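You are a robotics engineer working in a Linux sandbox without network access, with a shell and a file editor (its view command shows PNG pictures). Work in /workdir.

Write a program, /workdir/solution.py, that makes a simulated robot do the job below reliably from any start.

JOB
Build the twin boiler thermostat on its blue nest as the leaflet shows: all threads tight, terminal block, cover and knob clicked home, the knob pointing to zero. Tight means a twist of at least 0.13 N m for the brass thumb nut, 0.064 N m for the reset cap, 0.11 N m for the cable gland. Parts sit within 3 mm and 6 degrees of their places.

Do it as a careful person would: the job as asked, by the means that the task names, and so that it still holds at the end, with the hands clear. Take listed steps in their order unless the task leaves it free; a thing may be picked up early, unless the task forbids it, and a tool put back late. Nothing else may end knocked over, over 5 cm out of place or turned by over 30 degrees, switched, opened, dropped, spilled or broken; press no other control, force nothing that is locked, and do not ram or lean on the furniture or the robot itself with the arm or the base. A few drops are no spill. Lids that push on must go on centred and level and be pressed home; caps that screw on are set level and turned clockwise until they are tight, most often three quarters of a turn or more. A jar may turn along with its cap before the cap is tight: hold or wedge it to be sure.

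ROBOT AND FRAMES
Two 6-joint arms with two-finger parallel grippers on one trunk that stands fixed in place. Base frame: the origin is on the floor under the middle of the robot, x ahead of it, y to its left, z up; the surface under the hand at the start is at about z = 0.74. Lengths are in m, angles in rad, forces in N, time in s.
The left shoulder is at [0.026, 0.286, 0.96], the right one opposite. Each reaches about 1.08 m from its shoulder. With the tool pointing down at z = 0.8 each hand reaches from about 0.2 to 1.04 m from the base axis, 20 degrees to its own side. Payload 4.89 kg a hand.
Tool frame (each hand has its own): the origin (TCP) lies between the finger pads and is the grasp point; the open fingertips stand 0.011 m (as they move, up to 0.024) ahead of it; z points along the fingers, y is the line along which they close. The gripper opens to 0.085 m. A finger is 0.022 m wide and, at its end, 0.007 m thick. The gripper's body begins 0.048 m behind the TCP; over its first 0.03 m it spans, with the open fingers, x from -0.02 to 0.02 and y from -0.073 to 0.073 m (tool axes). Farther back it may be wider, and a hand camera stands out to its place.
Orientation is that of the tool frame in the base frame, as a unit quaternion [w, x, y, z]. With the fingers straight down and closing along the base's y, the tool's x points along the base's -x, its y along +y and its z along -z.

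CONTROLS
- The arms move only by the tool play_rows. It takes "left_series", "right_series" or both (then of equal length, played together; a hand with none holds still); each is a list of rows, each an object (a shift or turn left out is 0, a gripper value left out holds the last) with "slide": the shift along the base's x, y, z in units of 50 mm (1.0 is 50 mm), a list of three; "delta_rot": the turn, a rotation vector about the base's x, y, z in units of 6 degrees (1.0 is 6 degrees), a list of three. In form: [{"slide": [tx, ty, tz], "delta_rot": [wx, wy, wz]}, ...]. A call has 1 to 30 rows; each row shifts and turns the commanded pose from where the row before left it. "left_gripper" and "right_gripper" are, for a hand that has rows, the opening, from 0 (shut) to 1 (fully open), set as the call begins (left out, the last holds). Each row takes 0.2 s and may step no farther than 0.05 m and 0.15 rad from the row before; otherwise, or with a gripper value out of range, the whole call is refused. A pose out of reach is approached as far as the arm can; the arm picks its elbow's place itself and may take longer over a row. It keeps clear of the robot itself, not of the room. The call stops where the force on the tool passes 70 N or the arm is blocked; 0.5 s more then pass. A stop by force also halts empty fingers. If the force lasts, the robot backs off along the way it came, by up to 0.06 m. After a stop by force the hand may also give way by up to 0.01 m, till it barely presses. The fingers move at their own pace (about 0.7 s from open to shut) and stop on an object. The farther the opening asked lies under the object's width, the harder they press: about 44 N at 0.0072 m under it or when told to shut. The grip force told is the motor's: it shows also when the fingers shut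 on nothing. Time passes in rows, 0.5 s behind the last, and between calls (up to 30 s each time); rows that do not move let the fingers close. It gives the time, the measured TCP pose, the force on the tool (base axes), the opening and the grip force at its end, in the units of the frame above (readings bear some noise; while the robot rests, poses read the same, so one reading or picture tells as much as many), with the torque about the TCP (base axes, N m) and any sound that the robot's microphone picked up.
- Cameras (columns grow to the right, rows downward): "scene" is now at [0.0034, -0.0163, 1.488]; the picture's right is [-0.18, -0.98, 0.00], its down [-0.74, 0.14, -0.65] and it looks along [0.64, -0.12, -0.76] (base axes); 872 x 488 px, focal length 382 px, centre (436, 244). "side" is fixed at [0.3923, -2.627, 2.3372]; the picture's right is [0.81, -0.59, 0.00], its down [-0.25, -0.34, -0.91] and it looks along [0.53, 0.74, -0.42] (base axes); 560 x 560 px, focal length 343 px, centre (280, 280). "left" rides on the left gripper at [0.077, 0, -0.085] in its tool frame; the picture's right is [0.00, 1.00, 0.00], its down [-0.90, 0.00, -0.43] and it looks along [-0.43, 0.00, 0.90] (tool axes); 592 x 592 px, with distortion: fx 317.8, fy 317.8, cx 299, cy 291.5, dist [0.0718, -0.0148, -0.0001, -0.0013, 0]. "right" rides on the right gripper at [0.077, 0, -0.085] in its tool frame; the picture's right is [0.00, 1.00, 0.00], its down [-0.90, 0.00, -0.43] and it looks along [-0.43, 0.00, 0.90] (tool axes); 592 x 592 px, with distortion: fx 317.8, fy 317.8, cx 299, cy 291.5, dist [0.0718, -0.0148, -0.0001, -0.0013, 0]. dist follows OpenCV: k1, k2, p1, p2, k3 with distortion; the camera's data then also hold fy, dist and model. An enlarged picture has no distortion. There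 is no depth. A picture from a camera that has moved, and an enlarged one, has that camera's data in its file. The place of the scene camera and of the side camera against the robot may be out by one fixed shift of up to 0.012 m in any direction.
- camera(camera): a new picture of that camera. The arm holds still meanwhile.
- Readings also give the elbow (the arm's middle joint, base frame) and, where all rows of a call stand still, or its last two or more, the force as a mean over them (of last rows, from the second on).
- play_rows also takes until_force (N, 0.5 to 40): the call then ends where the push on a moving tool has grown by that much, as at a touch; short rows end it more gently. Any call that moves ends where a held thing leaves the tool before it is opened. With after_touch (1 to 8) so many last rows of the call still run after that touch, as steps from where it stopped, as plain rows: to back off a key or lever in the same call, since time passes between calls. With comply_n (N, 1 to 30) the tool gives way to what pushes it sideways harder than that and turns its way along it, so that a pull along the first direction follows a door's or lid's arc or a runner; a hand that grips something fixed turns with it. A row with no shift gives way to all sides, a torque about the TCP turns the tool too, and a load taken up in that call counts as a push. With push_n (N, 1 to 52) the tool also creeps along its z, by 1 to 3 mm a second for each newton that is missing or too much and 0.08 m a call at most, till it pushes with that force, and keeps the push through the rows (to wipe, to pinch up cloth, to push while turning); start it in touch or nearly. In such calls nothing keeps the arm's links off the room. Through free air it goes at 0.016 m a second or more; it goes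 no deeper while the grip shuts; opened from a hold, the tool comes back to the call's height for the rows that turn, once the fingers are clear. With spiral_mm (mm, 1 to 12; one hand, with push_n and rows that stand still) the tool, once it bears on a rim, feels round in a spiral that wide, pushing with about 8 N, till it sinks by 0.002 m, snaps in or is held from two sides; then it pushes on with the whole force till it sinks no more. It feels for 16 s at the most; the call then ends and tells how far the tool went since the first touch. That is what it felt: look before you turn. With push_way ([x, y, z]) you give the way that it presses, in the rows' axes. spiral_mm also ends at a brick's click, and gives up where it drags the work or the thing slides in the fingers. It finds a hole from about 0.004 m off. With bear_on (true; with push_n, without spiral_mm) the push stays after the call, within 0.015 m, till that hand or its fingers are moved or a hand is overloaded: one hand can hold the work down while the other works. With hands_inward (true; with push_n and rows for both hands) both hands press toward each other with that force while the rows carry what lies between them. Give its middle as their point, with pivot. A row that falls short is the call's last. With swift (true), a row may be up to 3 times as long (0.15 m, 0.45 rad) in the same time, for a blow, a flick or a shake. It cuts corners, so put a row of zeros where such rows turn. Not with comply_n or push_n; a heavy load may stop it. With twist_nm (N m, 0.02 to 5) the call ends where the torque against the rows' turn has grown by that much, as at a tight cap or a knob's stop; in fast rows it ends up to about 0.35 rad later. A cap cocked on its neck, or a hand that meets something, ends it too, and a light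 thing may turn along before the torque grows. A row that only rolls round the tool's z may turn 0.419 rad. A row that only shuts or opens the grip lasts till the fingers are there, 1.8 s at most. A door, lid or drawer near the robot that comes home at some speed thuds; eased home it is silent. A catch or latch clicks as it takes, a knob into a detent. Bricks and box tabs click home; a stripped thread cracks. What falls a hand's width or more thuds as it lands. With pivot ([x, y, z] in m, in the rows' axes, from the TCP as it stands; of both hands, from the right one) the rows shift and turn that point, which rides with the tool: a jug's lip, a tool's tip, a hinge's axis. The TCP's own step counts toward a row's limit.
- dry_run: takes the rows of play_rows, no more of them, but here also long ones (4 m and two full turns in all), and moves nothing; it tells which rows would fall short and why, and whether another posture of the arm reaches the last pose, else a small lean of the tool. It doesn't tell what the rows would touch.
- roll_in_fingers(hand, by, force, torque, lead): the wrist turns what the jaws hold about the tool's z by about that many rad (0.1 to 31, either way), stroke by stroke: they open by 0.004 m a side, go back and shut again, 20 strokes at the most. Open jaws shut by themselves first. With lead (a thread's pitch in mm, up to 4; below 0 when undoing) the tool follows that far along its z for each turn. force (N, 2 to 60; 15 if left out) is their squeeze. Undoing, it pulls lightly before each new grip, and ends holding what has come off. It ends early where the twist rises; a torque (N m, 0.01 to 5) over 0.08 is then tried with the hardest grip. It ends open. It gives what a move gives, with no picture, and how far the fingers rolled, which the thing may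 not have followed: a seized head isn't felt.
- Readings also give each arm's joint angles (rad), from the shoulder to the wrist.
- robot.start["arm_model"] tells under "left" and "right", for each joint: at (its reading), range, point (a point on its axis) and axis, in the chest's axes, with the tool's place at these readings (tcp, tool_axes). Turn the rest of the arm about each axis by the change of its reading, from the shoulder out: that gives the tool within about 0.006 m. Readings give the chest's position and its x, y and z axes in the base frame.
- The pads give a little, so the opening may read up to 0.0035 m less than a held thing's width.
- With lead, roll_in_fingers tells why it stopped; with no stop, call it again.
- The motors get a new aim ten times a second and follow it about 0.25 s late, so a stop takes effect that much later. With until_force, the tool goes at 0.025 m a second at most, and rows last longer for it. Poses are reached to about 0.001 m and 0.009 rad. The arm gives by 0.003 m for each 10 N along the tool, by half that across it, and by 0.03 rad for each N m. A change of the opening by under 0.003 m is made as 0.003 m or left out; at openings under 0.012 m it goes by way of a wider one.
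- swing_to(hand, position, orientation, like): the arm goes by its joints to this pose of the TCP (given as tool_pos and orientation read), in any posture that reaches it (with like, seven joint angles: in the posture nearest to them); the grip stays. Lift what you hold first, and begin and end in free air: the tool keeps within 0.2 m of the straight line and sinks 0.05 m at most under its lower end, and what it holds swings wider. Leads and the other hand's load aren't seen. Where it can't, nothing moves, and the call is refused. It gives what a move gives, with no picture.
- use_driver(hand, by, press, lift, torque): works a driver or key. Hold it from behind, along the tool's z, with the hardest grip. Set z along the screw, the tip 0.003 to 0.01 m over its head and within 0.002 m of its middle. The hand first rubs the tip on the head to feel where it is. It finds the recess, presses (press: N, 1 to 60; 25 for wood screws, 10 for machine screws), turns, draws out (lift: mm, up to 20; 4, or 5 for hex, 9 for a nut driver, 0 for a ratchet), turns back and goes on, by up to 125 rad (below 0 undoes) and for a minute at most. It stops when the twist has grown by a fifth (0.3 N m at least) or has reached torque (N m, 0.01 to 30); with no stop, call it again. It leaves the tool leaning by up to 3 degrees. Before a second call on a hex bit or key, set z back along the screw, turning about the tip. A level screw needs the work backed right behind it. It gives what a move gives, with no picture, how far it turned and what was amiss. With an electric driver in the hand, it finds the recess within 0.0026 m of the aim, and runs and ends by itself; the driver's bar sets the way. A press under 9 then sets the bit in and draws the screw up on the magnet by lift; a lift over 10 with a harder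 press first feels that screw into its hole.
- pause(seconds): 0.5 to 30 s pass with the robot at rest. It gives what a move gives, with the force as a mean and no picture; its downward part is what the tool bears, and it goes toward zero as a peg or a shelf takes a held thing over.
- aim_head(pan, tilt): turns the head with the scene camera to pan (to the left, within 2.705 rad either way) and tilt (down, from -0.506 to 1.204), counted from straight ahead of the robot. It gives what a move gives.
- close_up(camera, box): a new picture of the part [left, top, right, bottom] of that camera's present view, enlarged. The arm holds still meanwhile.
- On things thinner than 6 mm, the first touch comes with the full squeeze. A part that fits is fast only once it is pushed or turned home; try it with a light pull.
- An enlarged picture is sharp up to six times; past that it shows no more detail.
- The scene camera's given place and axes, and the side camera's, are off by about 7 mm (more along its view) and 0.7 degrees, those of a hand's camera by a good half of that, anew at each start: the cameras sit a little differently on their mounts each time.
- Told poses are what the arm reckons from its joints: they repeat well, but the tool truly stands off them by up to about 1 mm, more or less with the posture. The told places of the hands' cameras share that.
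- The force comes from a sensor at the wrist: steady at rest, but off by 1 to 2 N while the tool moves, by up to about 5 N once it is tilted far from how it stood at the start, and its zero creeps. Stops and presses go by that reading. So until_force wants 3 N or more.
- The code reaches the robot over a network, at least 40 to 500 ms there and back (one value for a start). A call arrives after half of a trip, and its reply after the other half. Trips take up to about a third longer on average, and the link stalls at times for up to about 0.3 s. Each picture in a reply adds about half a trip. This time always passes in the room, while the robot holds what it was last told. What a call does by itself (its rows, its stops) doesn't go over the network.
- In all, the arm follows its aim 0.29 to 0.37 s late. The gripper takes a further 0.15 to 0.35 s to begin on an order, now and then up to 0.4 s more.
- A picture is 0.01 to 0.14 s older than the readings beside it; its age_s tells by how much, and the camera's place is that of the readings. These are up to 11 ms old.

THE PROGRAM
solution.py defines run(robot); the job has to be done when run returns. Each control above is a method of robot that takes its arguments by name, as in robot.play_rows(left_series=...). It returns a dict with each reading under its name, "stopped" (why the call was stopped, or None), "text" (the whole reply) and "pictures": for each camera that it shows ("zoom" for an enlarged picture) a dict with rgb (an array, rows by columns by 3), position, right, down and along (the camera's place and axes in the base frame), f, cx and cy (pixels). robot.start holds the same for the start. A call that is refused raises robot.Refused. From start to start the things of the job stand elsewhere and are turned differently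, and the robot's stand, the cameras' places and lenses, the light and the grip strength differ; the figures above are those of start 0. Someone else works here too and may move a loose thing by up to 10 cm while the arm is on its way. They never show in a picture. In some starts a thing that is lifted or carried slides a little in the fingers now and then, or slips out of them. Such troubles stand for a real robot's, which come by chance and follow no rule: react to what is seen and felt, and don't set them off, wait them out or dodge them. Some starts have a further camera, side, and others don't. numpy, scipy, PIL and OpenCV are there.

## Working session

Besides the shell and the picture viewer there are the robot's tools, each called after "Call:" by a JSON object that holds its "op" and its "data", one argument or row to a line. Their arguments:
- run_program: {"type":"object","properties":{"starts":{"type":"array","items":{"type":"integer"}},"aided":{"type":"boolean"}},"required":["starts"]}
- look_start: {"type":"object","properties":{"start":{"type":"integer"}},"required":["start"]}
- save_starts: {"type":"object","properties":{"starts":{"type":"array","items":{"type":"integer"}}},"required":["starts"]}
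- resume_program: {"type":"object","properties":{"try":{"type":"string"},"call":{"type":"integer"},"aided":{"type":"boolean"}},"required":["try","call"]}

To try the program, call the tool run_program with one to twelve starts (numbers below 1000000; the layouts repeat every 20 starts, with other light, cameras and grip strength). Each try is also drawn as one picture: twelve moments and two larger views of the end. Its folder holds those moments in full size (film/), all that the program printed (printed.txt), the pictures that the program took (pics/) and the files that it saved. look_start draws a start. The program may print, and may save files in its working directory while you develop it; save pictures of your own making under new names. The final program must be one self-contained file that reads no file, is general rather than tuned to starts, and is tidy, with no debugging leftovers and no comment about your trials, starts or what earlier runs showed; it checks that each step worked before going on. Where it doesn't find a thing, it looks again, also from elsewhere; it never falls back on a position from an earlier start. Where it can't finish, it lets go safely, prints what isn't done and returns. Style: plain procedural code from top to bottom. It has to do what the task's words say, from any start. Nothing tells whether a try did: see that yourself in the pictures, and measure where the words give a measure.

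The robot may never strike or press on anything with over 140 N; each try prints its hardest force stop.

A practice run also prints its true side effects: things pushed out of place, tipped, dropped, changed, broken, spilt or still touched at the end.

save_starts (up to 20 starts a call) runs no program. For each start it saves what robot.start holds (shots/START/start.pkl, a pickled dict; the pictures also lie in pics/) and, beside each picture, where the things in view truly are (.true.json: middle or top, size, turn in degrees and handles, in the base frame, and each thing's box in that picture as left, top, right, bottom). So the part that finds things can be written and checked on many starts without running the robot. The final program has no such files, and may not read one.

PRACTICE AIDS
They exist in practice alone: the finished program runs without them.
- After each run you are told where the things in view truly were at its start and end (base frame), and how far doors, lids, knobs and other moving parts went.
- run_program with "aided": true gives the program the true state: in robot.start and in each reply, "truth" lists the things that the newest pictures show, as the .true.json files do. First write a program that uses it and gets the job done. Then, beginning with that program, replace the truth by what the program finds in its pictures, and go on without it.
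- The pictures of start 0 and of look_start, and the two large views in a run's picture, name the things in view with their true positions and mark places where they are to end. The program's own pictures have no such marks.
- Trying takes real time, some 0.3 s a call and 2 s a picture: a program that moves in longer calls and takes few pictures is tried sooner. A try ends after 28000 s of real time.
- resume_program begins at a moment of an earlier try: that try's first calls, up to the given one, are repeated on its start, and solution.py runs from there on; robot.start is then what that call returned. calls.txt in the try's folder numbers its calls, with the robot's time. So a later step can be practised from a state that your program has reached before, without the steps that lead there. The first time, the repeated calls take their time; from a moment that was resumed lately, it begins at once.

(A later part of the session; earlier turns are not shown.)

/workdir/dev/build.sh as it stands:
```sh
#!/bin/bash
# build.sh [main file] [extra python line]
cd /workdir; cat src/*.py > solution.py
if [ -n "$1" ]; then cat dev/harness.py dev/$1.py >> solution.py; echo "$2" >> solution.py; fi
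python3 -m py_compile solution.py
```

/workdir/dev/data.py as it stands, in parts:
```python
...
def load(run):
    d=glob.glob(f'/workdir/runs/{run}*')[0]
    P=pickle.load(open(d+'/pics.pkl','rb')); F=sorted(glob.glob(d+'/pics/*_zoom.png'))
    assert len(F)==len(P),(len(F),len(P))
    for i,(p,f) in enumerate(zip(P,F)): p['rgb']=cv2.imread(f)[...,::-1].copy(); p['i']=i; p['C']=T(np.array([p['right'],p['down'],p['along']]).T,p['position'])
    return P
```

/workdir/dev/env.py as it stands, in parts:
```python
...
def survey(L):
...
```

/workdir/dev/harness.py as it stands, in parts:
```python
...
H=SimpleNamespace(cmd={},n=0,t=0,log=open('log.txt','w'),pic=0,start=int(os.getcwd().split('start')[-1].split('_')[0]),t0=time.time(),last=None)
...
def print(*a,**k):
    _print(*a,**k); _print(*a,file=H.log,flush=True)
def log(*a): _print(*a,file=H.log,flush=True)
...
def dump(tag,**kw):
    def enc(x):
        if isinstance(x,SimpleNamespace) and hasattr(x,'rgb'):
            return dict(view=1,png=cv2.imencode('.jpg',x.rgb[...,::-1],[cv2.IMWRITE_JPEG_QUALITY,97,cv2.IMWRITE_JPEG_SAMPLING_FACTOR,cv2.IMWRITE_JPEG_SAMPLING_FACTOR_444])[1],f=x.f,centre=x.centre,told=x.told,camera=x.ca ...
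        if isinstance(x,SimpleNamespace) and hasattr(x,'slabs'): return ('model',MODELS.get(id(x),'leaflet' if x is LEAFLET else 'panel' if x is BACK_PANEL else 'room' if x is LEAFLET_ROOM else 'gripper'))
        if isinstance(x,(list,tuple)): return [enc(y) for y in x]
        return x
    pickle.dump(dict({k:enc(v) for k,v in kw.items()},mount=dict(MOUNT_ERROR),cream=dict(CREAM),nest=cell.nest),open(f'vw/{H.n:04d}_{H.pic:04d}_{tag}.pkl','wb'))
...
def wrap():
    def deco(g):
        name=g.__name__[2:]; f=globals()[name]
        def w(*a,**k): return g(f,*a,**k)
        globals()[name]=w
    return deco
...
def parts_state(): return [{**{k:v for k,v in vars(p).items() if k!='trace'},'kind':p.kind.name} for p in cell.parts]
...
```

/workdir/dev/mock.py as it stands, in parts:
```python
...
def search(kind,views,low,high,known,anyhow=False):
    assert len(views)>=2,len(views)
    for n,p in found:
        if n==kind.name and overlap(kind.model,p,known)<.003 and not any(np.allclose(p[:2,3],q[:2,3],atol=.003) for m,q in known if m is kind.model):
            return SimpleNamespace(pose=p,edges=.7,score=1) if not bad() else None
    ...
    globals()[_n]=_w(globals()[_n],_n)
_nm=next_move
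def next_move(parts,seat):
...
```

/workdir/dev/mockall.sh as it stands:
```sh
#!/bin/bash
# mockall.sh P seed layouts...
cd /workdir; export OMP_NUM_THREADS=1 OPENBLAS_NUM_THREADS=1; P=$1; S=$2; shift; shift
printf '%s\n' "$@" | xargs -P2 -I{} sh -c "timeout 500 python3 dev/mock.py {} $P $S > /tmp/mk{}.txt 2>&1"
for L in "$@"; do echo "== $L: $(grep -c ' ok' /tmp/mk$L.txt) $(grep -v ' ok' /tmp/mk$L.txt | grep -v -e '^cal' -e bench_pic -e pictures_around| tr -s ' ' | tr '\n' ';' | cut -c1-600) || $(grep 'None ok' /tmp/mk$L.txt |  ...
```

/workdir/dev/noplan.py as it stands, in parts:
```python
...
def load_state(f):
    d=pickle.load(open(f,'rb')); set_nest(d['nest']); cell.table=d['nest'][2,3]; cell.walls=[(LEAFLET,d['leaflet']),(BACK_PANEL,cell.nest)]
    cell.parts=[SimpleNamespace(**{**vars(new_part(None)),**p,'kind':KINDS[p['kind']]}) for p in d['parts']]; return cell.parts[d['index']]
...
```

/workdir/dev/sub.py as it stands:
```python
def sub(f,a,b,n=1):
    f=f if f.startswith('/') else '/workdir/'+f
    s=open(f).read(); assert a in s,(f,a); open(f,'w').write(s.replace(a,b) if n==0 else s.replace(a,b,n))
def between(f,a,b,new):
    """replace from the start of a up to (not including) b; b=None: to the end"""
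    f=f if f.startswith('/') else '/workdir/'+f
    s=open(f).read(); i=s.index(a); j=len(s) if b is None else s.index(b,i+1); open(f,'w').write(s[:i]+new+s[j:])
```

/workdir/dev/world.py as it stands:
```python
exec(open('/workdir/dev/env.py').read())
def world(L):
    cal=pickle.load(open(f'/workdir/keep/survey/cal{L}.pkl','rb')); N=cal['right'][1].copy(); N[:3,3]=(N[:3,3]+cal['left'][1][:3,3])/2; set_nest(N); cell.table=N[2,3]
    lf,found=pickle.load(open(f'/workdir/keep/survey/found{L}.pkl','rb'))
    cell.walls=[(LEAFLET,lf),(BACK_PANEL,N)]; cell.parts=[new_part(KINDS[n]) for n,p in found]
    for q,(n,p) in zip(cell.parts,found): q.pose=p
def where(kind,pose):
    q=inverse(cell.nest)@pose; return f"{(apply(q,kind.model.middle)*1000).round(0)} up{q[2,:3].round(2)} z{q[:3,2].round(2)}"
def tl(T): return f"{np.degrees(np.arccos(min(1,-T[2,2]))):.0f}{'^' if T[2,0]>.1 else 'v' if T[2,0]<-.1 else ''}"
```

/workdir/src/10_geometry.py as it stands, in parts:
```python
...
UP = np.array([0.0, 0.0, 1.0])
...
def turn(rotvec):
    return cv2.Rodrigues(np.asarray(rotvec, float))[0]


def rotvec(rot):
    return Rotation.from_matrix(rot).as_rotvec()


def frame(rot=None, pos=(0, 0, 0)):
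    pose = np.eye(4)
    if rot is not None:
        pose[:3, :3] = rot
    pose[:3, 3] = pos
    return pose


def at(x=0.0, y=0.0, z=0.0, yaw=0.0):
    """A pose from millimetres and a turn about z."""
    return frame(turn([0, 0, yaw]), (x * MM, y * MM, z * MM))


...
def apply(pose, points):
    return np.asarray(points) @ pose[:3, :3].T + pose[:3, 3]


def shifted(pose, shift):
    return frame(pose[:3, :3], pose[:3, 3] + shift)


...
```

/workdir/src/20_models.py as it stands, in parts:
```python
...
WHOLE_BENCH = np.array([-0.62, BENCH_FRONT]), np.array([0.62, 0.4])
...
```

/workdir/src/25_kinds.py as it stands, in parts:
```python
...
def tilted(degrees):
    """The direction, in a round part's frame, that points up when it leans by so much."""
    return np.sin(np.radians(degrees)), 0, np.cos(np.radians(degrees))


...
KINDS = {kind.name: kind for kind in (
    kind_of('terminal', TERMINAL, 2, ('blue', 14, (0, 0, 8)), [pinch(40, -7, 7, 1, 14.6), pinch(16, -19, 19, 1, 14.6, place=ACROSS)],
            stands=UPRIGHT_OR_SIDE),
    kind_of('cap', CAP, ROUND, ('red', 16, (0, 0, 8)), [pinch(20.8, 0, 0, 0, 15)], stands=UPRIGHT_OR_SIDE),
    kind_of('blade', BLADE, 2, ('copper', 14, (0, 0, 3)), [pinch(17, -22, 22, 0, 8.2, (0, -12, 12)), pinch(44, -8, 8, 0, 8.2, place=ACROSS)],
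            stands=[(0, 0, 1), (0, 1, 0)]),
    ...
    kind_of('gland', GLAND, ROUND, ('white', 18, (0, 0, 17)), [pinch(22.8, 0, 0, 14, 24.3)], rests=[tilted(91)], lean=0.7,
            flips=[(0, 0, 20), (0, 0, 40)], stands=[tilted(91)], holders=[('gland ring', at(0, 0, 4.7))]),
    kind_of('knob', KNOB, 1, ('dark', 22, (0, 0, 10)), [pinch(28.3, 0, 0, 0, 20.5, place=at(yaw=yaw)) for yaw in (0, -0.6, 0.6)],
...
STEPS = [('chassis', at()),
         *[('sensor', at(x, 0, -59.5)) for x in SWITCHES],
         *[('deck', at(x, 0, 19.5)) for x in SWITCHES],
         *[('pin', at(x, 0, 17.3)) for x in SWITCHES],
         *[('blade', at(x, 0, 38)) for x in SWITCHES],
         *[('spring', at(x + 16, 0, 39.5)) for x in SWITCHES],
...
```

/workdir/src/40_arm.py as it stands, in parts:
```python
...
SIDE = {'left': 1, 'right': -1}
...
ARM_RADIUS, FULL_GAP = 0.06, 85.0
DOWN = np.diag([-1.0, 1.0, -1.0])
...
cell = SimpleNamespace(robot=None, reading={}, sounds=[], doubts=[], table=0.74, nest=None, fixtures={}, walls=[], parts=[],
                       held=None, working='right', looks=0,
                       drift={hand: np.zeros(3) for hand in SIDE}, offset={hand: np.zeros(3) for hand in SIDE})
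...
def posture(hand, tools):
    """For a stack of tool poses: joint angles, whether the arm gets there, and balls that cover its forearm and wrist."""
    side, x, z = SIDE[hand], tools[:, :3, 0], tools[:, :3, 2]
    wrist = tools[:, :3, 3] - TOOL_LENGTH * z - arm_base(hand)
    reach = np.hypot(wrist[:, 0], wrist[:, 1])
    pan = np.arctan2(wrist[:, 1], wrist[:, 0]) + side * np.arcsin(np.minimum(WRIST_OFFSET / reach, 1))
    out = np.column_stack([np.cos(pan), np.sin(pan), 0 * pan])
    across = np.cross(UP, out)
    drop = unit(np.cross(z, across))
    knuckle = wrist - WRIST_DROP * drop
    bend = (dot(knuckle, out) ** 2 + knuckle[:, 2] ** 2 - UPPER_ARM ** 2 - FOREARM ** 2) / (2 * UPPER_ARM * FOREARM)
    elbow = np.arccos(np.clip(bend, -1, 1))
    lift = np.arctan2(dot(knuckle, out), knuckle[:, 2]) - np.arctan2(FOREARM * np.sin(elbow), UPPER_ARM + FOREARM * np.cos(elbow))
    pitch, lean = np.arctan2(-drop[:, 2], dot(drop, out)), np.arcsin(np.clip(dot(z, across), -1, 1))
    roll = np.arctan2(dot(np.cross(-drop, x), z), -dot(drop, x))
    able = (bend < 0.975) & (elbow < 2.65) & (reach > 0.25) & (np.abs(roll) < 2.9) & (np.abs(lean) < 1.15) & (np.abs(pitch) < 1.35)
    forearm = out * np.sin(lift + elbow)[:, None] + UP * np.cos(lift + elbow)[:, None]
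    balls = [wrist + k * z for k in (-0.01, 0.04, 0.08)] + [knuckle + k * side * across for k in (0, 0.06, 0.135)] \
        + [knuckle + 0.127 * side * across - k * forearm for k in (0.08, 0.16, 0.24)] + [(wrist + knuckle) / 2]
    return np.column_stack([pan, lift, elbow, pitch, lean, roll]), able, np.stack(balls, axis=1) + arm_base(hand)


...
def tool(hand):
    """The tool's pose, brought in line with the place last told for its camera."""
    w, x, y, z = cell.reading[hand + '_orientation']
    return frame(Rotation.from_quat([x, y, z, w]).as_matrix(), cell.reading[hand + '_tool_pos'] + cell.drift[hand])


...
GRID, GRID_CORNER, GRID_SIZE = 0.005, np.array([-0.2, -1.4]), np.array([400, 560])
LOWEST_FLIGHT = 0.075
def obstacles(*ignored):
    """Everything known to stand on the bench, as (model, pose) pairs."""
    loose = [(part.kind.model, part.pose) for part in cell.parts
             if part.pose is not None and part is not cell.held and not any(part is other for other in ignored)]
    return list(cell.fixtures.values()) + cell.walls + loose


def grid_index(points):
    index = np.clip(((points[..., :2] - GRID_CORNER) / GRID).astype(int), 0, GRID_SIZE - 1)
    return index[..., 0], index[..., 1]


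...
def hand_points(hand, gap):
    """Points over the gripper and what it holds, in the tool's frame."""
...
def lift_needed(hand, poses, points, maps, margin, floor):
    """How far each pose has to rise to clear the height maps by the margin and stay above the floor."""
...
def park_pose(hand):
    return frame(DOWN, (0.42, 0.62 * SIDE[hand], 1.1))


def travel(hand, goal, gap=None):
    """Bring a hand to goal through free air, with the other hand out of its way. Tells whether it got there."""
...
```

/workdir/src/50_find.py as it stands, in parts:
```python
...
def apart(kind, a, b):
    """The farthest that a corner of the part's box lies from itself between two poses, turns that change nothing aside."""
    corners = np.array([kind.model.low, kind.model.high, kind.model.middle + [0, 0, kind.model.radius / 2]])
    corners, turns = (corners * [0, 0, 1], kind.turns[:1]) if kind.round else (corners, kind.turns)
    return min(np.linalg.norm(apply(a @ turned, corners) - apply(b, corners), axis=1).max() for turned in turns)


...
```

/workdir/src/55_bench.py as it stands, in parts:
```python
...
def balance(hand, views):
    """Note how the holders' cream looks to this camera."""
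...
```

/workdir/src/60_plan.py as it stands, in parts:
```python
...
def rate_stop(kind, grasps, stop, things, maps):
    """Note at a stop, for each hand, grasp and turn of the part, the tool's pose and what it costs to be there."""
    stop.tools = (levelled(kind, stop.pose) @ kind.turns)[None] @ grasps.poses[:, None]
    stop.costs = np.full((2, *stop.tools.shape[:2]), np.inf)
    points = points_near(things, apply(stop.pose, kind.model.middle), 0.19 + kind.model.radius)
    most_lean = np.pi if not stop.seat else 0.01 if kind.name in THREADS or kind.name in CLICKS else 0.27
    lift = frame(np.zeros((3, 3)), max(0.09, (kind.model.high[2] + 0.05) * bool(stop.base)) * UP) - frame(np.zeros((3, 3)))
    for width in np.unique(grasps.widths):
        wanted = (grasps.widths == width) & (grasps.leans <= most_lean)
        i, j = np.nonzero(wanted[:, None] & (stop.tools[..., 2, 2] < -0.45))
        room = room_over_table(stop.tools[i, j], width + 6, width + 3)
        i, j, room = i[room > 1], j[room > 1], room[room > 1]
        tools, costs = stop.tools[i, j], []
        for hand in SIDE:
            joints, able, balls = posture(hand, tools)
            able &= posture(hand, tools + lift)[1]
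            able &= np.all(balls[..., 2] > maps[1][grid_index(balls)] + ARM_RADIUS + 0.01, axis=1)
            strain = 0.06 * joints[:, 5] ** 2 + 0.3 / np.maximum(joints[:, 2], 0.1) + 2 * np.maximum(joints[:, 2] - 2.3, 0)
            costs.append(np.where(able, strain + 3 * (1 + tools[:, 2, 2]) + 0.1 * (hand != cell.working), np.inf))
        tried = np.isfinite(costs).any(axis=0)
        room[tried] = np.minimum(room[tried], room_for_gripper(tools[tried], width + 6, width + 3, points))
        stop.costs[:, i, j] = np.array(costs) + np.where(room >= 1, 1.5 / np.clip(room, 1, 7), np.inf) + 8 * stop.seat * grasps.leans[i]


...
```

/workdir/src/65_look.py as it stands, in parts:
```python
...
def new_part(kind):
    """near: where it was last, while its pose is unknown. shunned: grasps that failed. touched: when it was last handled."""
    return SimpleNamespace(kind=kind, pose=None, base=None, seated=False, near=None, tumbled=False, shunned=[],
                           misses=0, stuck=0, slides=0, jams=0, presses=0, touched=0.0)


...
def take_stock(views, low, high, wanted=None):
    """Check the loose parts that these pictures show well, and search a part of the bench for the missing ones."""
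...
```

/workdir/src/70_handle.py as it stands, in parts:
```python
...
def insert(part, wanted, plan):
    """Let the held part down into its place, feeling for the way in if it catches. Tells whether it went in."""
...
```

View /workdir/shots/12/pics/000_scene.png

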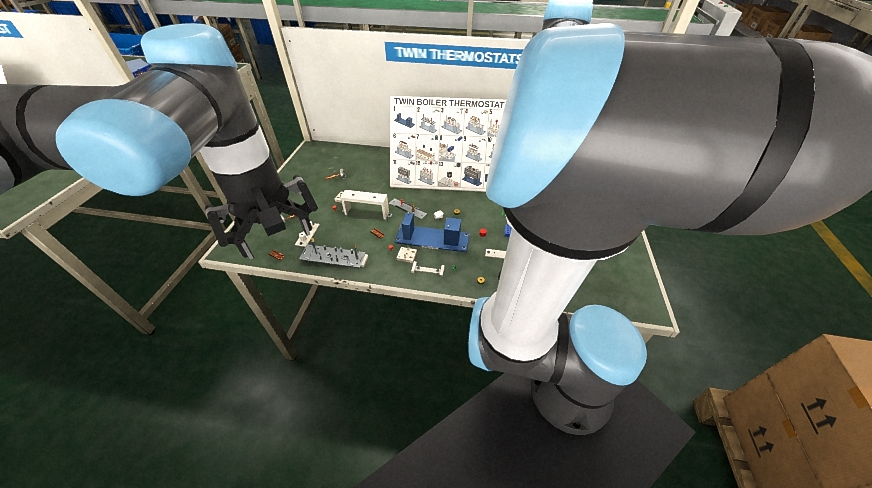

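```bash
cd /workdir; export OMP_NUM_THREADS=1 OPENBLAS_NUM_THREADS=1
python3 - <<'E'
import sys; sys.path.insert(0,'dev')
from sub import *
f='src/40_arm.py'
between(f,"def skylines(","def hand_points",'''def widened(heights, width):
    size = 2 * round(width / GRID) + 1
    return cv2.dilate(heights, cv2.getStructuringElement(cv2.MORPH_ELLIPSE, (size, size)))


def skylines(things, margin):
    """Height maps of these things: one widened by the margin for the hand, one rounded off as well for the arm's balls."""
    heights, radius = np.full(GRID_SIZE, cell.table, np.float32), margin + ARM_RADIUS
    for model, pose in things:
        points = apply(pose, model.cloud)
        np.maximum.at(heights, grid_index(points), points[:, 2])
    rounded = [widened(heights, wide * radius) - low * radius for wide, low in ((0.6, 0), (0.8, 0.2), (0.92, 0.4), (1, 0.6))]
    return widened(heights, margin), np.max(rounded, axis=0)


''')
E
python3 - <<'E'
__name__='x'; exec(open('/workdir/dev/noplan.py').read())
part=load_state('/tmp/noplan12_122.pkl'); t=time.time(); skylines(obstacles(),.02); print(time.time()-t)
E
dev/mockall.sh 0 0 4 12 16 2
```

```text
0.10107684135437012
== 4: 27 [109 t172 r26] sensor left -> rack TAKE FAILED;[109 t172 r34] sensor left -> rack TAKE FAILED;The thermostat is built.; || sensor bridge cover cover  [646 t976 r129] knob right -> nest ok
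== 12: 21  dump /tmp/noplan12_499.pkl; look_for gland ; dump /tmp/noplan12_507.pkl; look_for gland ; dump /tmp/noplan12_516.pkl; look_for gland ; dump /tmp/noplan12_525.pkl;Not done: gland, cap, bezel, knob; || sensor cover cover  [488 t724 r95] cover right -> nest ok
== 16: 30 [109 t169 r25] sensor right -> None TAKE FAILED;[565 t855 r131] gland right -> gland ring TAKE FAILED;[565 t855 r134] gland right -> gland ring TAKE FAILED;The thermostat is built.; || sensor deck terminal bridge cover cover gland  [701 t1053 r150] knob right -> nest ok
== 2: 29 [70 t109 r18] sensor left -> rack TAKE FAILED;[70 t109 r26] sensor left -> rack TAKE FAILED;The thermostat is built.; || sensor deck blade cover cover knob  [682 t1015 r154] knob right -> nest ok
```

```bash
cd /workdir; export OMP_NUM_THREADS=1 OPENBLAS_NUM_THREADS=1
python3 dev/noplan.py /tmp/noplan12_499.pkl
python3 - <<'E'
import sys; sys.path.insert(0,'dev')
from sub import *
sub('dev/mock.py',"_nm=next_move",'''_cp=clear_pose
def clear_pose(hand,pose,way,gap,least=.03):
    r=_cp(hand,pose,way,gap,least)
    if r is None and sys._getframe(1).f_code.co_name=='take':
        poses=np.array([shifted(pose,way*k) for k in np.arange(least,0.3,0.02)]); q,able,_=posture(hand,poses)
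        print('    noentry way',way.round(2),'lifts',(1000*lift_needed(hand,poses,hand_points(hand,gap),skylines(obstacles(),0.02),0.02,cell.table+LOWEST_FLIGHT)).round(),'able',able*1,q[0].round(2),q[-1].round(2))
    return r
_rt=route
def route(*a):
    r=_rt(*a)
    if r is None: print('    noroute',a[0],posture(a[0],np.array(a[1:3]))[0].round(2).tolist())
    return r
_nm=next_move''')
E
(timeout 100 python3 dev/mock.py 4 0 > /tmp/a.txt &); timeout 60 python3 dev/mock.py 2 0 | head -12; head -12 /tmp/a.txt
```

```text
/tmp/noplan12_499.pkl gland [  3. 101.  11.] up[ 1.    0.01 -0.03] z[-0.79 -0.62 -0.03] None
  source ok [ 0 69] leans [ 75.  90. 105. 120. 135. 150.]
  seat ok [0 8] [array([], dtype=float64), array([0.])] common [0 0]
    gland ring [ 42 139] [array([45., 60.]), array([ 7., 15., 30., 45., 60.])] common [0 0] with seat [0 0]
    None [  0 144] [array([], dtype=float64), array([ 30.,  45.,  60.,  75.,  90., 105., 120., 135., 150.])] common [ 0 69] with seat [0 0]
    None [  0 132] [array([], dtype=float64), array([ 45.,  60.,  75.,  90., 105., 120., 135., 150.])] common [ 0 66] with seat [0 0]
  plan None
    bench_pictures  28
cal left 13
cal right 15
[60 t97 r8] chassis right -> nest ok
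    noentry way [ 0.52 -0.09  0.85] lifts [ 17.   0.   0.   0.   0.   0.   0.   0.   0.   0. 266. 265.] able [0 0 0 0 0 0 0 0 0 0 0 0] [0.05 1.42 0.   0.55 0.12 0.19] [0.03 1.25 0.   0.55 0.11 0.17]
[70 t109 r17] sensor left -> rack TAKE FAILED
    noentry way [ 0.52 -0.09  0.85] lifts [ 17.   0.   0.   0.   0.   0.   0.   0.   0.   0. 266. 265.] able [0 0 0 0 0 0 0 0 0 0 0 0] [0.05 1.42 0.   0.55 0.12 0.19] [0.03 1.25 0.   0.55 0.11 0.17]
[70 t109 r25] sensor left -> rack TAKE FAILED
[80 t125 r33] sensor left -> None ok
[97 t149 r41] sensor left -> rack ok
[116 t175 r43] sensor left -> nest ok
[135 t202 r52] sensor left -> rack ok
    bench_pictures  28
cal left 13
cal right 15
[60 t97 r8] chassis right -> nest ok
[80 t126 r17] sensor left -> rack ok
[99 t156 r19] sensor left -> nest ok
    noentry way [0.25 0.25 0.93] lifts [12.  0.  0.  0.  0.  0.  0.  0.  0.  0.  0.  0.] able [1 0 0 0 0 0 0 0 0 0 0 0] [-0.12  1.27  0.31  0.23 -0.28 -0.09] [-0.05  1.2   0.    0.25 -0.27 -0.02]
[109 t172 r27] sensor left -> rack TAKE FAILED
    noentry way [0.25 0.25 0.93] lifts [12.  0.  0.  0.  0.  0.  0.  0.  0.  0.  0.  0.] able [1 0 0 0 0 0 0 0 0 0 0 0] [-0.12  1.27  0.31  0.23 -0.28 -0.09] [-0.05  1.2   0.    0.25 -0.27 -0.02]
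[109 t172 r35] sensor left -> rack TAKE FAILED
[118 t184 r43] sensor left -> None ok
[135 t208 r50] sensor left -> rack okTraceback (most recent call last):
  File "/workdir/dev/mock.py", line 79, in <module>
    t0=time.time(); run(robot)
                    ~~~^^^^^^^
  File "/workdir/src/80_job.py", line 66, in run
    while cell.parts and done < len(STEPS) and build_in(KINDS[STEPS[done][0]], cell.nest @ ON_NEST @ STEPS[done][1]):
                                               ~~~~~~~~^^^^^^^^^^^^^^^^^^^^^^^^^^^^^^^^^^^^^^^^^^^^^^^^^^^^^^^^^^^^^
  File "/workdir/src/80_job.py", line 54, in build_in
    elif take(part, plan) and put(part, plan) and part.seated:
         ~~~~^^^^^^^^^^^^
  File "/workdir/dev/mock.py", line 54, in take
    robot.part=part; r=_take(part,plan); print(f'[{robot.n} t{robot.t:.0f} r{time.time()-t0:.0f}]',part.kind.name,plan.hand,'->',plan.target.base,'ok' if r else 'TAKE FAILED',flush=True); return r
                                         ~~~~~^^^^^^^^^^^^^^^^^^^^^^^^^^^^^^^^^^^^^^^^^^^^^^^^^^^^^^^^^^^^^^^^^^^^^^^^^^^^^^^^^^^^^^^^^^^^^^^^^^^^^^^^^^^^^^^^^^^^^^^^^^^^^^^^^^^^^^^^^^^^
BrokenPipeError: [Errno 32] Broken pipe
Exception ignored on flushing sys.stdout:
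BrokenPipeError: [Errno 32] Broken pipe
```

```bash
cd /workdir; export OMP_NUM_THREADS=1 OPENBLAS_NUM_THREADS=1
python3 - <<'E'
import pickle
s=pickle.load(open('/workdir/shots/12/start.pkl','rb'))
m=s['arm_model']['right']
for j in (m['joints'] if 'joints' in m else m): print(j)
E
```

```text
at
range
point
axis
slides
tcp
tool_axes
```

```bash
cd /workdir; export OMP_NUM_THREADS=1 OPENBLAS_NUM_THREADS=1
python3 - <<'E'
import pickle
s=pickle.load(open('/workdir/shots/12/start.pkl','rb'))
m=s['arm_model']['right']
for k in m: print(k,m[k])
E
```

```text
at [-0.83601, -0.18186, 0.0, 1.93976, 1.7572, 1.5708, -0.83619]
range [[-2.96706, 2.96706], [-1.65806, 1.95477], [0.0, 0.0], [0.03491, 2.86234], [-1.15192, 4.76475], [-2.96706, 2.96706], [-3.05433, 3.05433]]
point [[0.06, -0.42, 0.0], [0.1624, -0.3275, 0.0], [0.1624, -0.3275, 0.0], [0.0136, -0.3583, 0.418], [0.2719, -0.644, 0.3451], [0.3661, -0.5589, 0.3451], [0.4331, -0.633, 0.2451]]
axis [[0.0, 0.0, 1.0], [0.7419, 0.6705, 0.0], [0.0, 0.0, 0.0], [0.7419, 0.6705, 0.0], [-0.7419, -0.6705, 0.0], [-0.6705, 0.7419, 0.0006], [-0.0004, 0.0005, -1.0]]
slides [False, False, False, False, False, False, False]
tcp [0.4331, -0.633, 0.103]
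tool_axes [[-1.0, -0.0003, 0.0004], [-0.0003, 1.0, 0.0005], [-0.0004, 0.0005, -1.0]]
```

```bash
cd /workdir; export OMP_NUM_THREADS=1 OPENBLAS_NUM_THREADS=1
python3 - <<'E'
import sys; sys.path.insert(0,'dev')
from sub import *
sub('src/40_arm.py',"(elbow < 2.65)","(elbow < 2.76)")
f='src/60_plan.py'
sub(f,"            able &= posture(hand, tools + lift)[1]\n","            able &= posture(hand, tools + lift)[1] & posture(hand, tools @ at(z=-85))[1]\n")
sub(f,"            costs.append(np.where(able, strain + 3 * (1 + tools[:, 2, 2]) + 0.1 * (hand != cell.working), np.inf))","            costs.append(np.where(able, strain + 3 * (1 + tools[:, 2, 2]) + 0.1 * (hand != cell.working), np.inf))")
sub(f,"np.inf) + 8 * stop.seat * grasps.leans[i]","np.inf)\n    stop.costs += 8 * stop.seat * grasps.leans[:, None] + 0.5 * (not stop.base)")
sub('src/25_kinds.py',"stands=[tilted(91)], holders","stands=[tilted(91), (0, 0, 1)], holders")
E
cat > /tmp/t5.py <<'E'
exec(open('/workdir/dev/world.py').read())
import resource
L=int(sys.argv[1]); d=survey(L); world(L); vs=d['vs']; old=[(p.kind.name,p.pose) for p in cell.parts]
for h in SIDE: balance(h,[v for v in vs if v.camera==h])
cell.parts=[new_part(kind) for kind in KINDS.values() for name, _ in STEPS if name == kind.name]
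t=time.time(); take_stock(vs,*WHOLE_BENCH); print(len(vs),'views',time.time()-t,'s rss',resource.getrusage(0).ru_maxrss//1024,flush=True)
print([(p.kind.name,None if p.pose is None else round(min(apart(p.kind,p.pose,q) for n,q in old if n==p.kind.name)*1000,1)) for p in cell.parts])
for p in cell.parts[::2]:
    q=p.pose; p.pose=None; t=time.time(); f=search(p.kind,vs,*WHOLE_BENCH,obstacles(),True); p.pose=q
    print(p.kind.name,f and (round(apart(p.kind,f.pose,q)*1000,1),round(f.edges,2)),round(time.time()-t),'s rss',resource.getrusage(0).ru_maxrss//1024,flush=True)
E
timeout 500 python3 /tmp/t5.py 4 > /tmp/a.txt 2>&1 & timeout 500 python3 /tmp/t5.py 9 > /tmp/b.txt 2>&1; wait; cat /tmp/a.txt /tmp/b.txt
```

```text
Traceback (most recent call last):
  File "/tmp/t5.py", line 6, in <module>
    t=time.time(); take_stock(vs,*WHOLE_BENCH); print(len(vs),'views',time.time()-t,'s rss',resource.getrusage(0).ru_maxrss//1024,flush=True)
                   ~~~~~~~~~~^^^^^^^^^^^^^^^^^
  File "/workdir/src/65_look.py", line 109, in take_stock
    fit = search(part.kind, views, low, high, obstacles())
  File "/workdir/src/50_find.py", line 299, in search
    for pose in candidates(kind, [unexplained(view, known) for view in views], low, high, known, anyhow)[:1000]:
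                ~~~~~~~~~~^^^^^^^^^^^^^^^^^^^^^^^^^^^^^^^^^^^^^^^^^^^^^^^^^^^^^^^^^^^^^^^^^^^^^^^^^^^^^^
  File "/workdir/src/50_find.py", line 251, in candidates
    spots = region + (drops[0] + rises[grid_index(region), None] - 0.016) * UP
                     ~~~~~~~~~~~~~~~~~~~~~~~~~~~~~~~~~~~~~~~~~~~~~~~~~~~~~^~~~
ValueError: operands could not be broadcast together with shapes (2,9384,1,560) (3,) 
Traceback (most recent call last):
  File "/tmp/t5.py", line 6, in <module>
    t=time.time(); take_stock(vs,*WHOLE_BENCH); print(len(vs),'views',time.time()-t,'s rss',resource.getrusage(0).ru_maxrss//1024,flush=True)
                   ~~~~~~~~~~^^^^^^^^^^^^^^^^^
  File "/workdir/src/65_look.py", line 109, in take_stock
    fit = search(part.kind, views, low, high, obstacles())
  File "/workdir/src/50_find.py", line 299, in search
    for pose in candidates(kind, [unexplained(view, known) for view in views], low, high, known, anyhow)[:1000]:
                ~~~~~~~~~~^^^^^^^^^^^^^^^^^^^^^^^^^^^^^^^^^^^^^^^^^^^^^^^^^^^^^^^^^^^^^^^^^^^^^^^^^^^^^^
  File "/workdir/src/50_find.py", line 251, in candidates
    spots = region + (drops[0] + rises[grid_index(region), None] - 0.016) * UP
                     ~~~~~~~~~~~~~~~~~~~~~~~~~~~~~~~~~~~~~~~~~~~~~~~~~~~~~^~~~
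ValueError: operands could not be broadcast together with shapes (2,9384,1,560) (3,) 
```

```bash
cd /workdir; export OMP_NUM_THREADS=1 OPENBLAS_NUM_THREADS=1
python3 - <<'E'
import sys; sys.path.insert(0,'dev')
from sub import *
sub('src/50_find.py',"rises[grid_index(region), None] - 0.016","rises[grid_index(region)][:, None] - 0.016")
E
timeout 560 python3 /tmp/t5.py 4 > /tmp/a.txt 2>&1 & timeout 560 python3 /tmp/t5.py 9 > /tmp/b.txt 2>&1; wait; cat /tmp/a.txt /tmp/b.txt
```

```text
28 views 69.6994252204895 s rss 629
[('terminal', np.float64(0.0)), ('cap', np.float64(0.0)), ('blade', np.float64(0.0)), ('blade', np.float64(0.0)), ('pin', np.float64(0.0)), ('pin', np.float64(0.0)), ('spring', np.float64(0.0)), ('spring', np.float64(0.0)), ('nut', np.float64(0.3)), ('nut', np.float64(0.4)), ('chassis', np.float64(0.0)), ('bridge', np.float64(0.0)), ('cover', np.float64(0.0)), ('deck', np.float64(0.0)), ('deck', np.float64(0.0)), ('sensor', np.float64(1.7)), ('sensor', np.float64(2.0)), ('gland', np.float64(0.0)), ('knob', np.float64(0.0)), ('bezel', np.float64(0.0))]
terminal (np.float64(23.2), np.float64(0.73)) 6 s rss 633
blade (np.float64(0.0), np.float64(0.6)) 6 s rss 666
pin (np.float64(0.0), np.float64(0.8)) 6 s rss 666
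spring (np.float64(0.0), np.float64(0.6)) 7 s rss 666
nut (np.float64(0.0), np.float64(0.62)) 4 s rss 666
chassis (np.float64(0.0), np.float64(0.52)) 20 s rss 711
cover (np.float64(0.0), np.float64(0.55)) 6 s rss 711
deck (np.float64(0.0), np.float64(0.74)) 4 s rss 711
sensor (np.float64(0.2), np.float64(0.4)) 9 s rss 711
knob (np.float64(23.1), np.float64(0.67)) 3 s rss 711
28 views 69.96640348434448 s rss 608
[('terminal', np.float64(0.0)), ('cap', np.float64(0.0)), ('blade', np.float64(0.0)), ('blade', np.float64(0.4)), ('pin', np.float64(0.0)), ('pin', np.float64(0.0)), ('spring', np.float64(0.0)), ('spring', np.float64(0.0)), ('nut', np.float64(0.5)), ('nut', np.float64(0.3)), ('chassis', np.float64(0.1)), ('bridge', np.float64(0.0)), ('cover', np.float64(0.0)), ('deck', np.float64(0.0)), ('deck', np.float64(0.0)), ('sensor', np.float64(2.4)), ('sensor', np.float64(1.6)), ('gland', np.float64(0.0)), ('knob', np.float64(0.0)), ('bezel', np.float64(0.0))]
terminal (np.float64(23.3), np.float64(0.62)) 6 s rss 631
blade (np.float64(0.0), np.float64(0.58)) 8 s rss 667
pin (np.float64(0.0), np.float64(0.72)) 6 s rss 667
spring (np.float64(13.4), np.float64(0.5)) 6 s rss 667
nut (np.float64(1.2), np.float64(0.61)) 3 s rss 667
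chassis (np.float64(0.0), np.float64(0.51)) 20 s rss 699
cover (np.float64(0.0), np.float64(0.48)) 14 s rss 699
deck (np.float64(0.0), np.float64(0.63)) 5 s rss 699
sensor (np.float64(0.1), np.float64(0.42)) 8 s rss 699
knob (np.float64(0.0), np.float64(0.57)) 3 s rss 699
```

```bash
cd /workdir; cat > dev/surv.py <<'E'
def build_in(kind,seat):
    pickle.dump(dict(parts=parts_state(),leaflet=cell.walls[0][1],nest=cell.nest),open(f'/workdir/keep/survey/state{H.start%20}.pkl','wb'))
    for p in cell.parts: log(p.kind.name,p.pose is not None and where(p.kind,p.pose))
    if H.start==30:
        travel('right',park_pose('right'))
        for goal in ((0.297,-0.616,0.77),(0.28,-0.6,0.77),(0.33,-0.42,0.77),(0.25,-0.25,0.8)):
            for yaw in (0,1.5,-1.5):
                G=frame(turn(UP*yaw)@DOWN,goal); T=tool('right')
                rows=[{'slide':((G-T)[:3,3]/.05).tolist(),'delta_rot':(np.degrees(rotvec(G[:3,:3]@T[:3,:3].T))/6).tolist()}]
                print(goal,yaw,posture('right',G[None])[0][0].round(2),cell.robot.dry_run(right_series=rows)['text'][:300])
    return False
E
dev/build.sh surv
```

```text
(no output)
```

Call:
{"op": "run_program", "data": {
  "starts": [30,31,33,34,35,37,38,39]
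}}

```text
start 30: the simulator could not run this start; take another

start 31: the program did not end by itself; ended at 92 s after 51 calls; force stops 0; side effects: none; picture: runs/013_start31/film.png
truly, at the start (base frame, m): thermostat chassis middle [0.543, 0.088, 0.773], turned 91.0 degrees; bulb sensor middle [0.745, 0.436, 0.751], turned 91.0 degrees; ceramic switch deck middle [0.555, 0.377, 0.755], turned 11.0 degrees; push pin middle [0.802, 0.088, 0.75], turned -35.0 degrees; copper contact blade middle [0.843, 0.433, 0.744], turned -83.0 degrees; return spring middle [0.691, -0.203, 0.747], turned -52.0 degrees; bulb sensor middle [0.685, -0.051, 0.755], turned 146.0 degrees; ceramic switch deck middle [0.862, 0.205, 0.755], turned 169.0 degrees; push pin middle [0.639, 0.309, 0.75], turned -128.0 degrees; copper contact blade middle [0.547, 0.304, 0.744], turned -116.0 degrees; return spring middle [0.634, -0.285, 0.747], turned -157.0 degrees; spindle bridge middle [0.536, -0.096, 0.758], turned -98.0 degrees; dial bezel middle [0.749, -0.523, 0.744], turned -80.0 degrees; terminal block middle [0.596, -0.301, 0.748], turned 158.0 degrees; brass thumb nut middle [0.621, 0.066, 0.745], turned 157.0 degrees; brass thumb nut middle [0.582, -0.433, 0.745], turned -11.0 degrees
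truly, at the end (base frame, m): thermostat chassis middle [0.543, 0.088, 0.773], turned 91.0 degrees; bulb sensor middle [0.745, 0.436, 0.751], turned 91.0 degrees; ceramic switch deck middle [0.555, 0.377, 0.755], turned 11.0 degrees; push pin middle [0.802, 0.088, 0.75], turned -35.0 degrees; copper contact blade middle [0.843, 0.433, 0.744], turned -83.0 degrees; return spring middle [0.691, -0.203, 0.747], turned -52.0 degrees; bulb sensor middle [0.685, -0.051, 0.755], turned 146.0 degrees; ceramic switch deck middle [0.862, 0.205, 0.755], turned 169.0 degrees; push pin middle [0.639, 0.309, 0.75], turned -128.0 degrees; copper contact blade middle [0.547, 0.304, 0.744], turned -116.0 degrees; return spring middle [0.634, -0.285, 0.747], turned -157.0 degrees; spindle bridge middle [0.536, -0.096, 0.758], turned -98.0 degrees; dial bezel middle [0.749, -0.523, 0.744], turned -80.0 degrees; terminal block middle [0.596, -0.301, 0.748], turned 158.0 degrees; brass thumb nut middle [0.621, 0.066, 0.745], turned 157.0 degrees; brass thumb nut middle [0.582, -0.433, 0.745], turned -11.0 degrees
calibrate left 13 0.63 [ 0.38 -2.31  0.86] [-0.34  0.33 -0.38]
calibrate right 15 0.62 [ 3.82 -3.07 -2.45] [-0.17 -0.    0.41]

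start 33: the simulator could not run this start; take another

start 34: the simulator could not run this start; take another

start 35: the program ran to its end; ended at 333 s after 146 calls; force stops 0; side effects: none; picture: runs/013_start35/film.png
truly, at the start (base frame, m): thermostat chassis middle [0.602, 0.328, 0.78], turned -101.0 degrees; bulb sensor middle [0.69, 0.138, 0.751], turned -159.0 degrees; ceramic switch deck middle [0.595, 0.181, 0.755], turned 169.0 degrees; push pin middle [0.809, 0.418, 0.75], turned -169.0 degrees; copper contact blade middle [0.896, 0.209, 0.744], turned -142.0 degrees; return spring middle [0.959, 0.08, 0.747], turned 22.0 degrees; bulb sensor middle [0.871, 0.072, 0.751], turned 179.0 degrees; ceramic switch deck middle [0.746, 0.332, 0.755], turned 173.0 degrees; push pin middle [0.713, 0.408, 0.75], turned 29.0 degrees; copper contact blade middle [0.933, 0.391, 0.744], turned 122.0 degrees; return spring middle [0.959, 0.041, 0.747], turned 45.0 degrees; spindle bridge middle [0.767, -0.086, 0.762], turned 114.0 degrees; dial bezel middle [0.641, -0.155, 0.744], turned 110.0 degrees; terminal block middle [0.719, -0.237, 0.748], turned 75.0 degrees; brass thumb nut middle [0.596, -0.307, 0.745], turned 99.0 degrees; brass thumb nut middle [0.666, 0.009, 0.745], turned -40.0 degrees
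truly, at the end (base frame, m): thermostat chassis middle [0.602, 0.328, 0.78], turned -101.0 degrees; bulb sensor middle [0.69, 0.138, 0.751], turned -159.0 degrees; ceramic switch deck middle [0.595, 0.181, 0.755], turned 169.0 degrees; push pin middle [0.809, 0.418, 0.75], turned -169.0 degrees; copper contact blade middle [0.896, 0.209, 0.744], turned -142.0 degrees; return spring middle [0.959, 0.08, 0.747], turned 22.0 degrees; bulb sensor middle [0.871, 0.072, 0.751], turned 179.0 degrees; ceramic switch deck middle [0.746, 0.332, 0.755], turned 173.0 degrees; push pin middle [0.713, 0.408, 0.75], turned 29.0 degrees; copper contact blade middle [0.933, 0.391, 0.744], turned 122.0 degrees; return spring middle [0.959, 0.041, 0.747], turned 45.0 degrees; spindle bridge middle [0.767, -0.086, 0.762], turned 114.0 degrees; dial bezel middle [0.641, -0.155, 0.744], turned 110.0 degrees; terminal block middle [0.719, -0.237, 0.748], turned 75.0 degrees; brass thumb nut middle [0.596, -0.307, 0.745], turned 99.0 degrees; brass thumb nut middle [0.666, 0.009, 0.745], turned -40.0 degrees
calibrate left 13 0.00 [0. 0. 0.] [0. 0. 0.]
calibrate right 14 0.00 [0. 0. 0.] [0. 0. 0.]
calibrate left 24 0.00 [0. 0. 0.] [0. 0. 0.]
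calibrate right 31 0.00 [0. 0. 0.] [0. 0. 0.]
calibrate left 41 0.00 [0. 0. 0.] [0. 0. 0.]
calibrate right 41 0.50 [0.79 0.16 2.29] [-0.38 -0.04 -0.2 ]
[145 t318 r1145] surveyed False missing [] rss 546 nest [0.81 0.1  0.74] -90.1
The nest was not found.
Not done: chassis, sensor, sensor, deck, deck, pin, pin, blade, blade, spring, spring, terminal, bridge, nut, nut, cover, gland, cap, bezel, knob
[146 t333 r1165] end rss 546

start 37: the simulator could not run this start; take another

start 38: the simulator could not run this start; take another

start 39: the simulator could not run this start; take another
```

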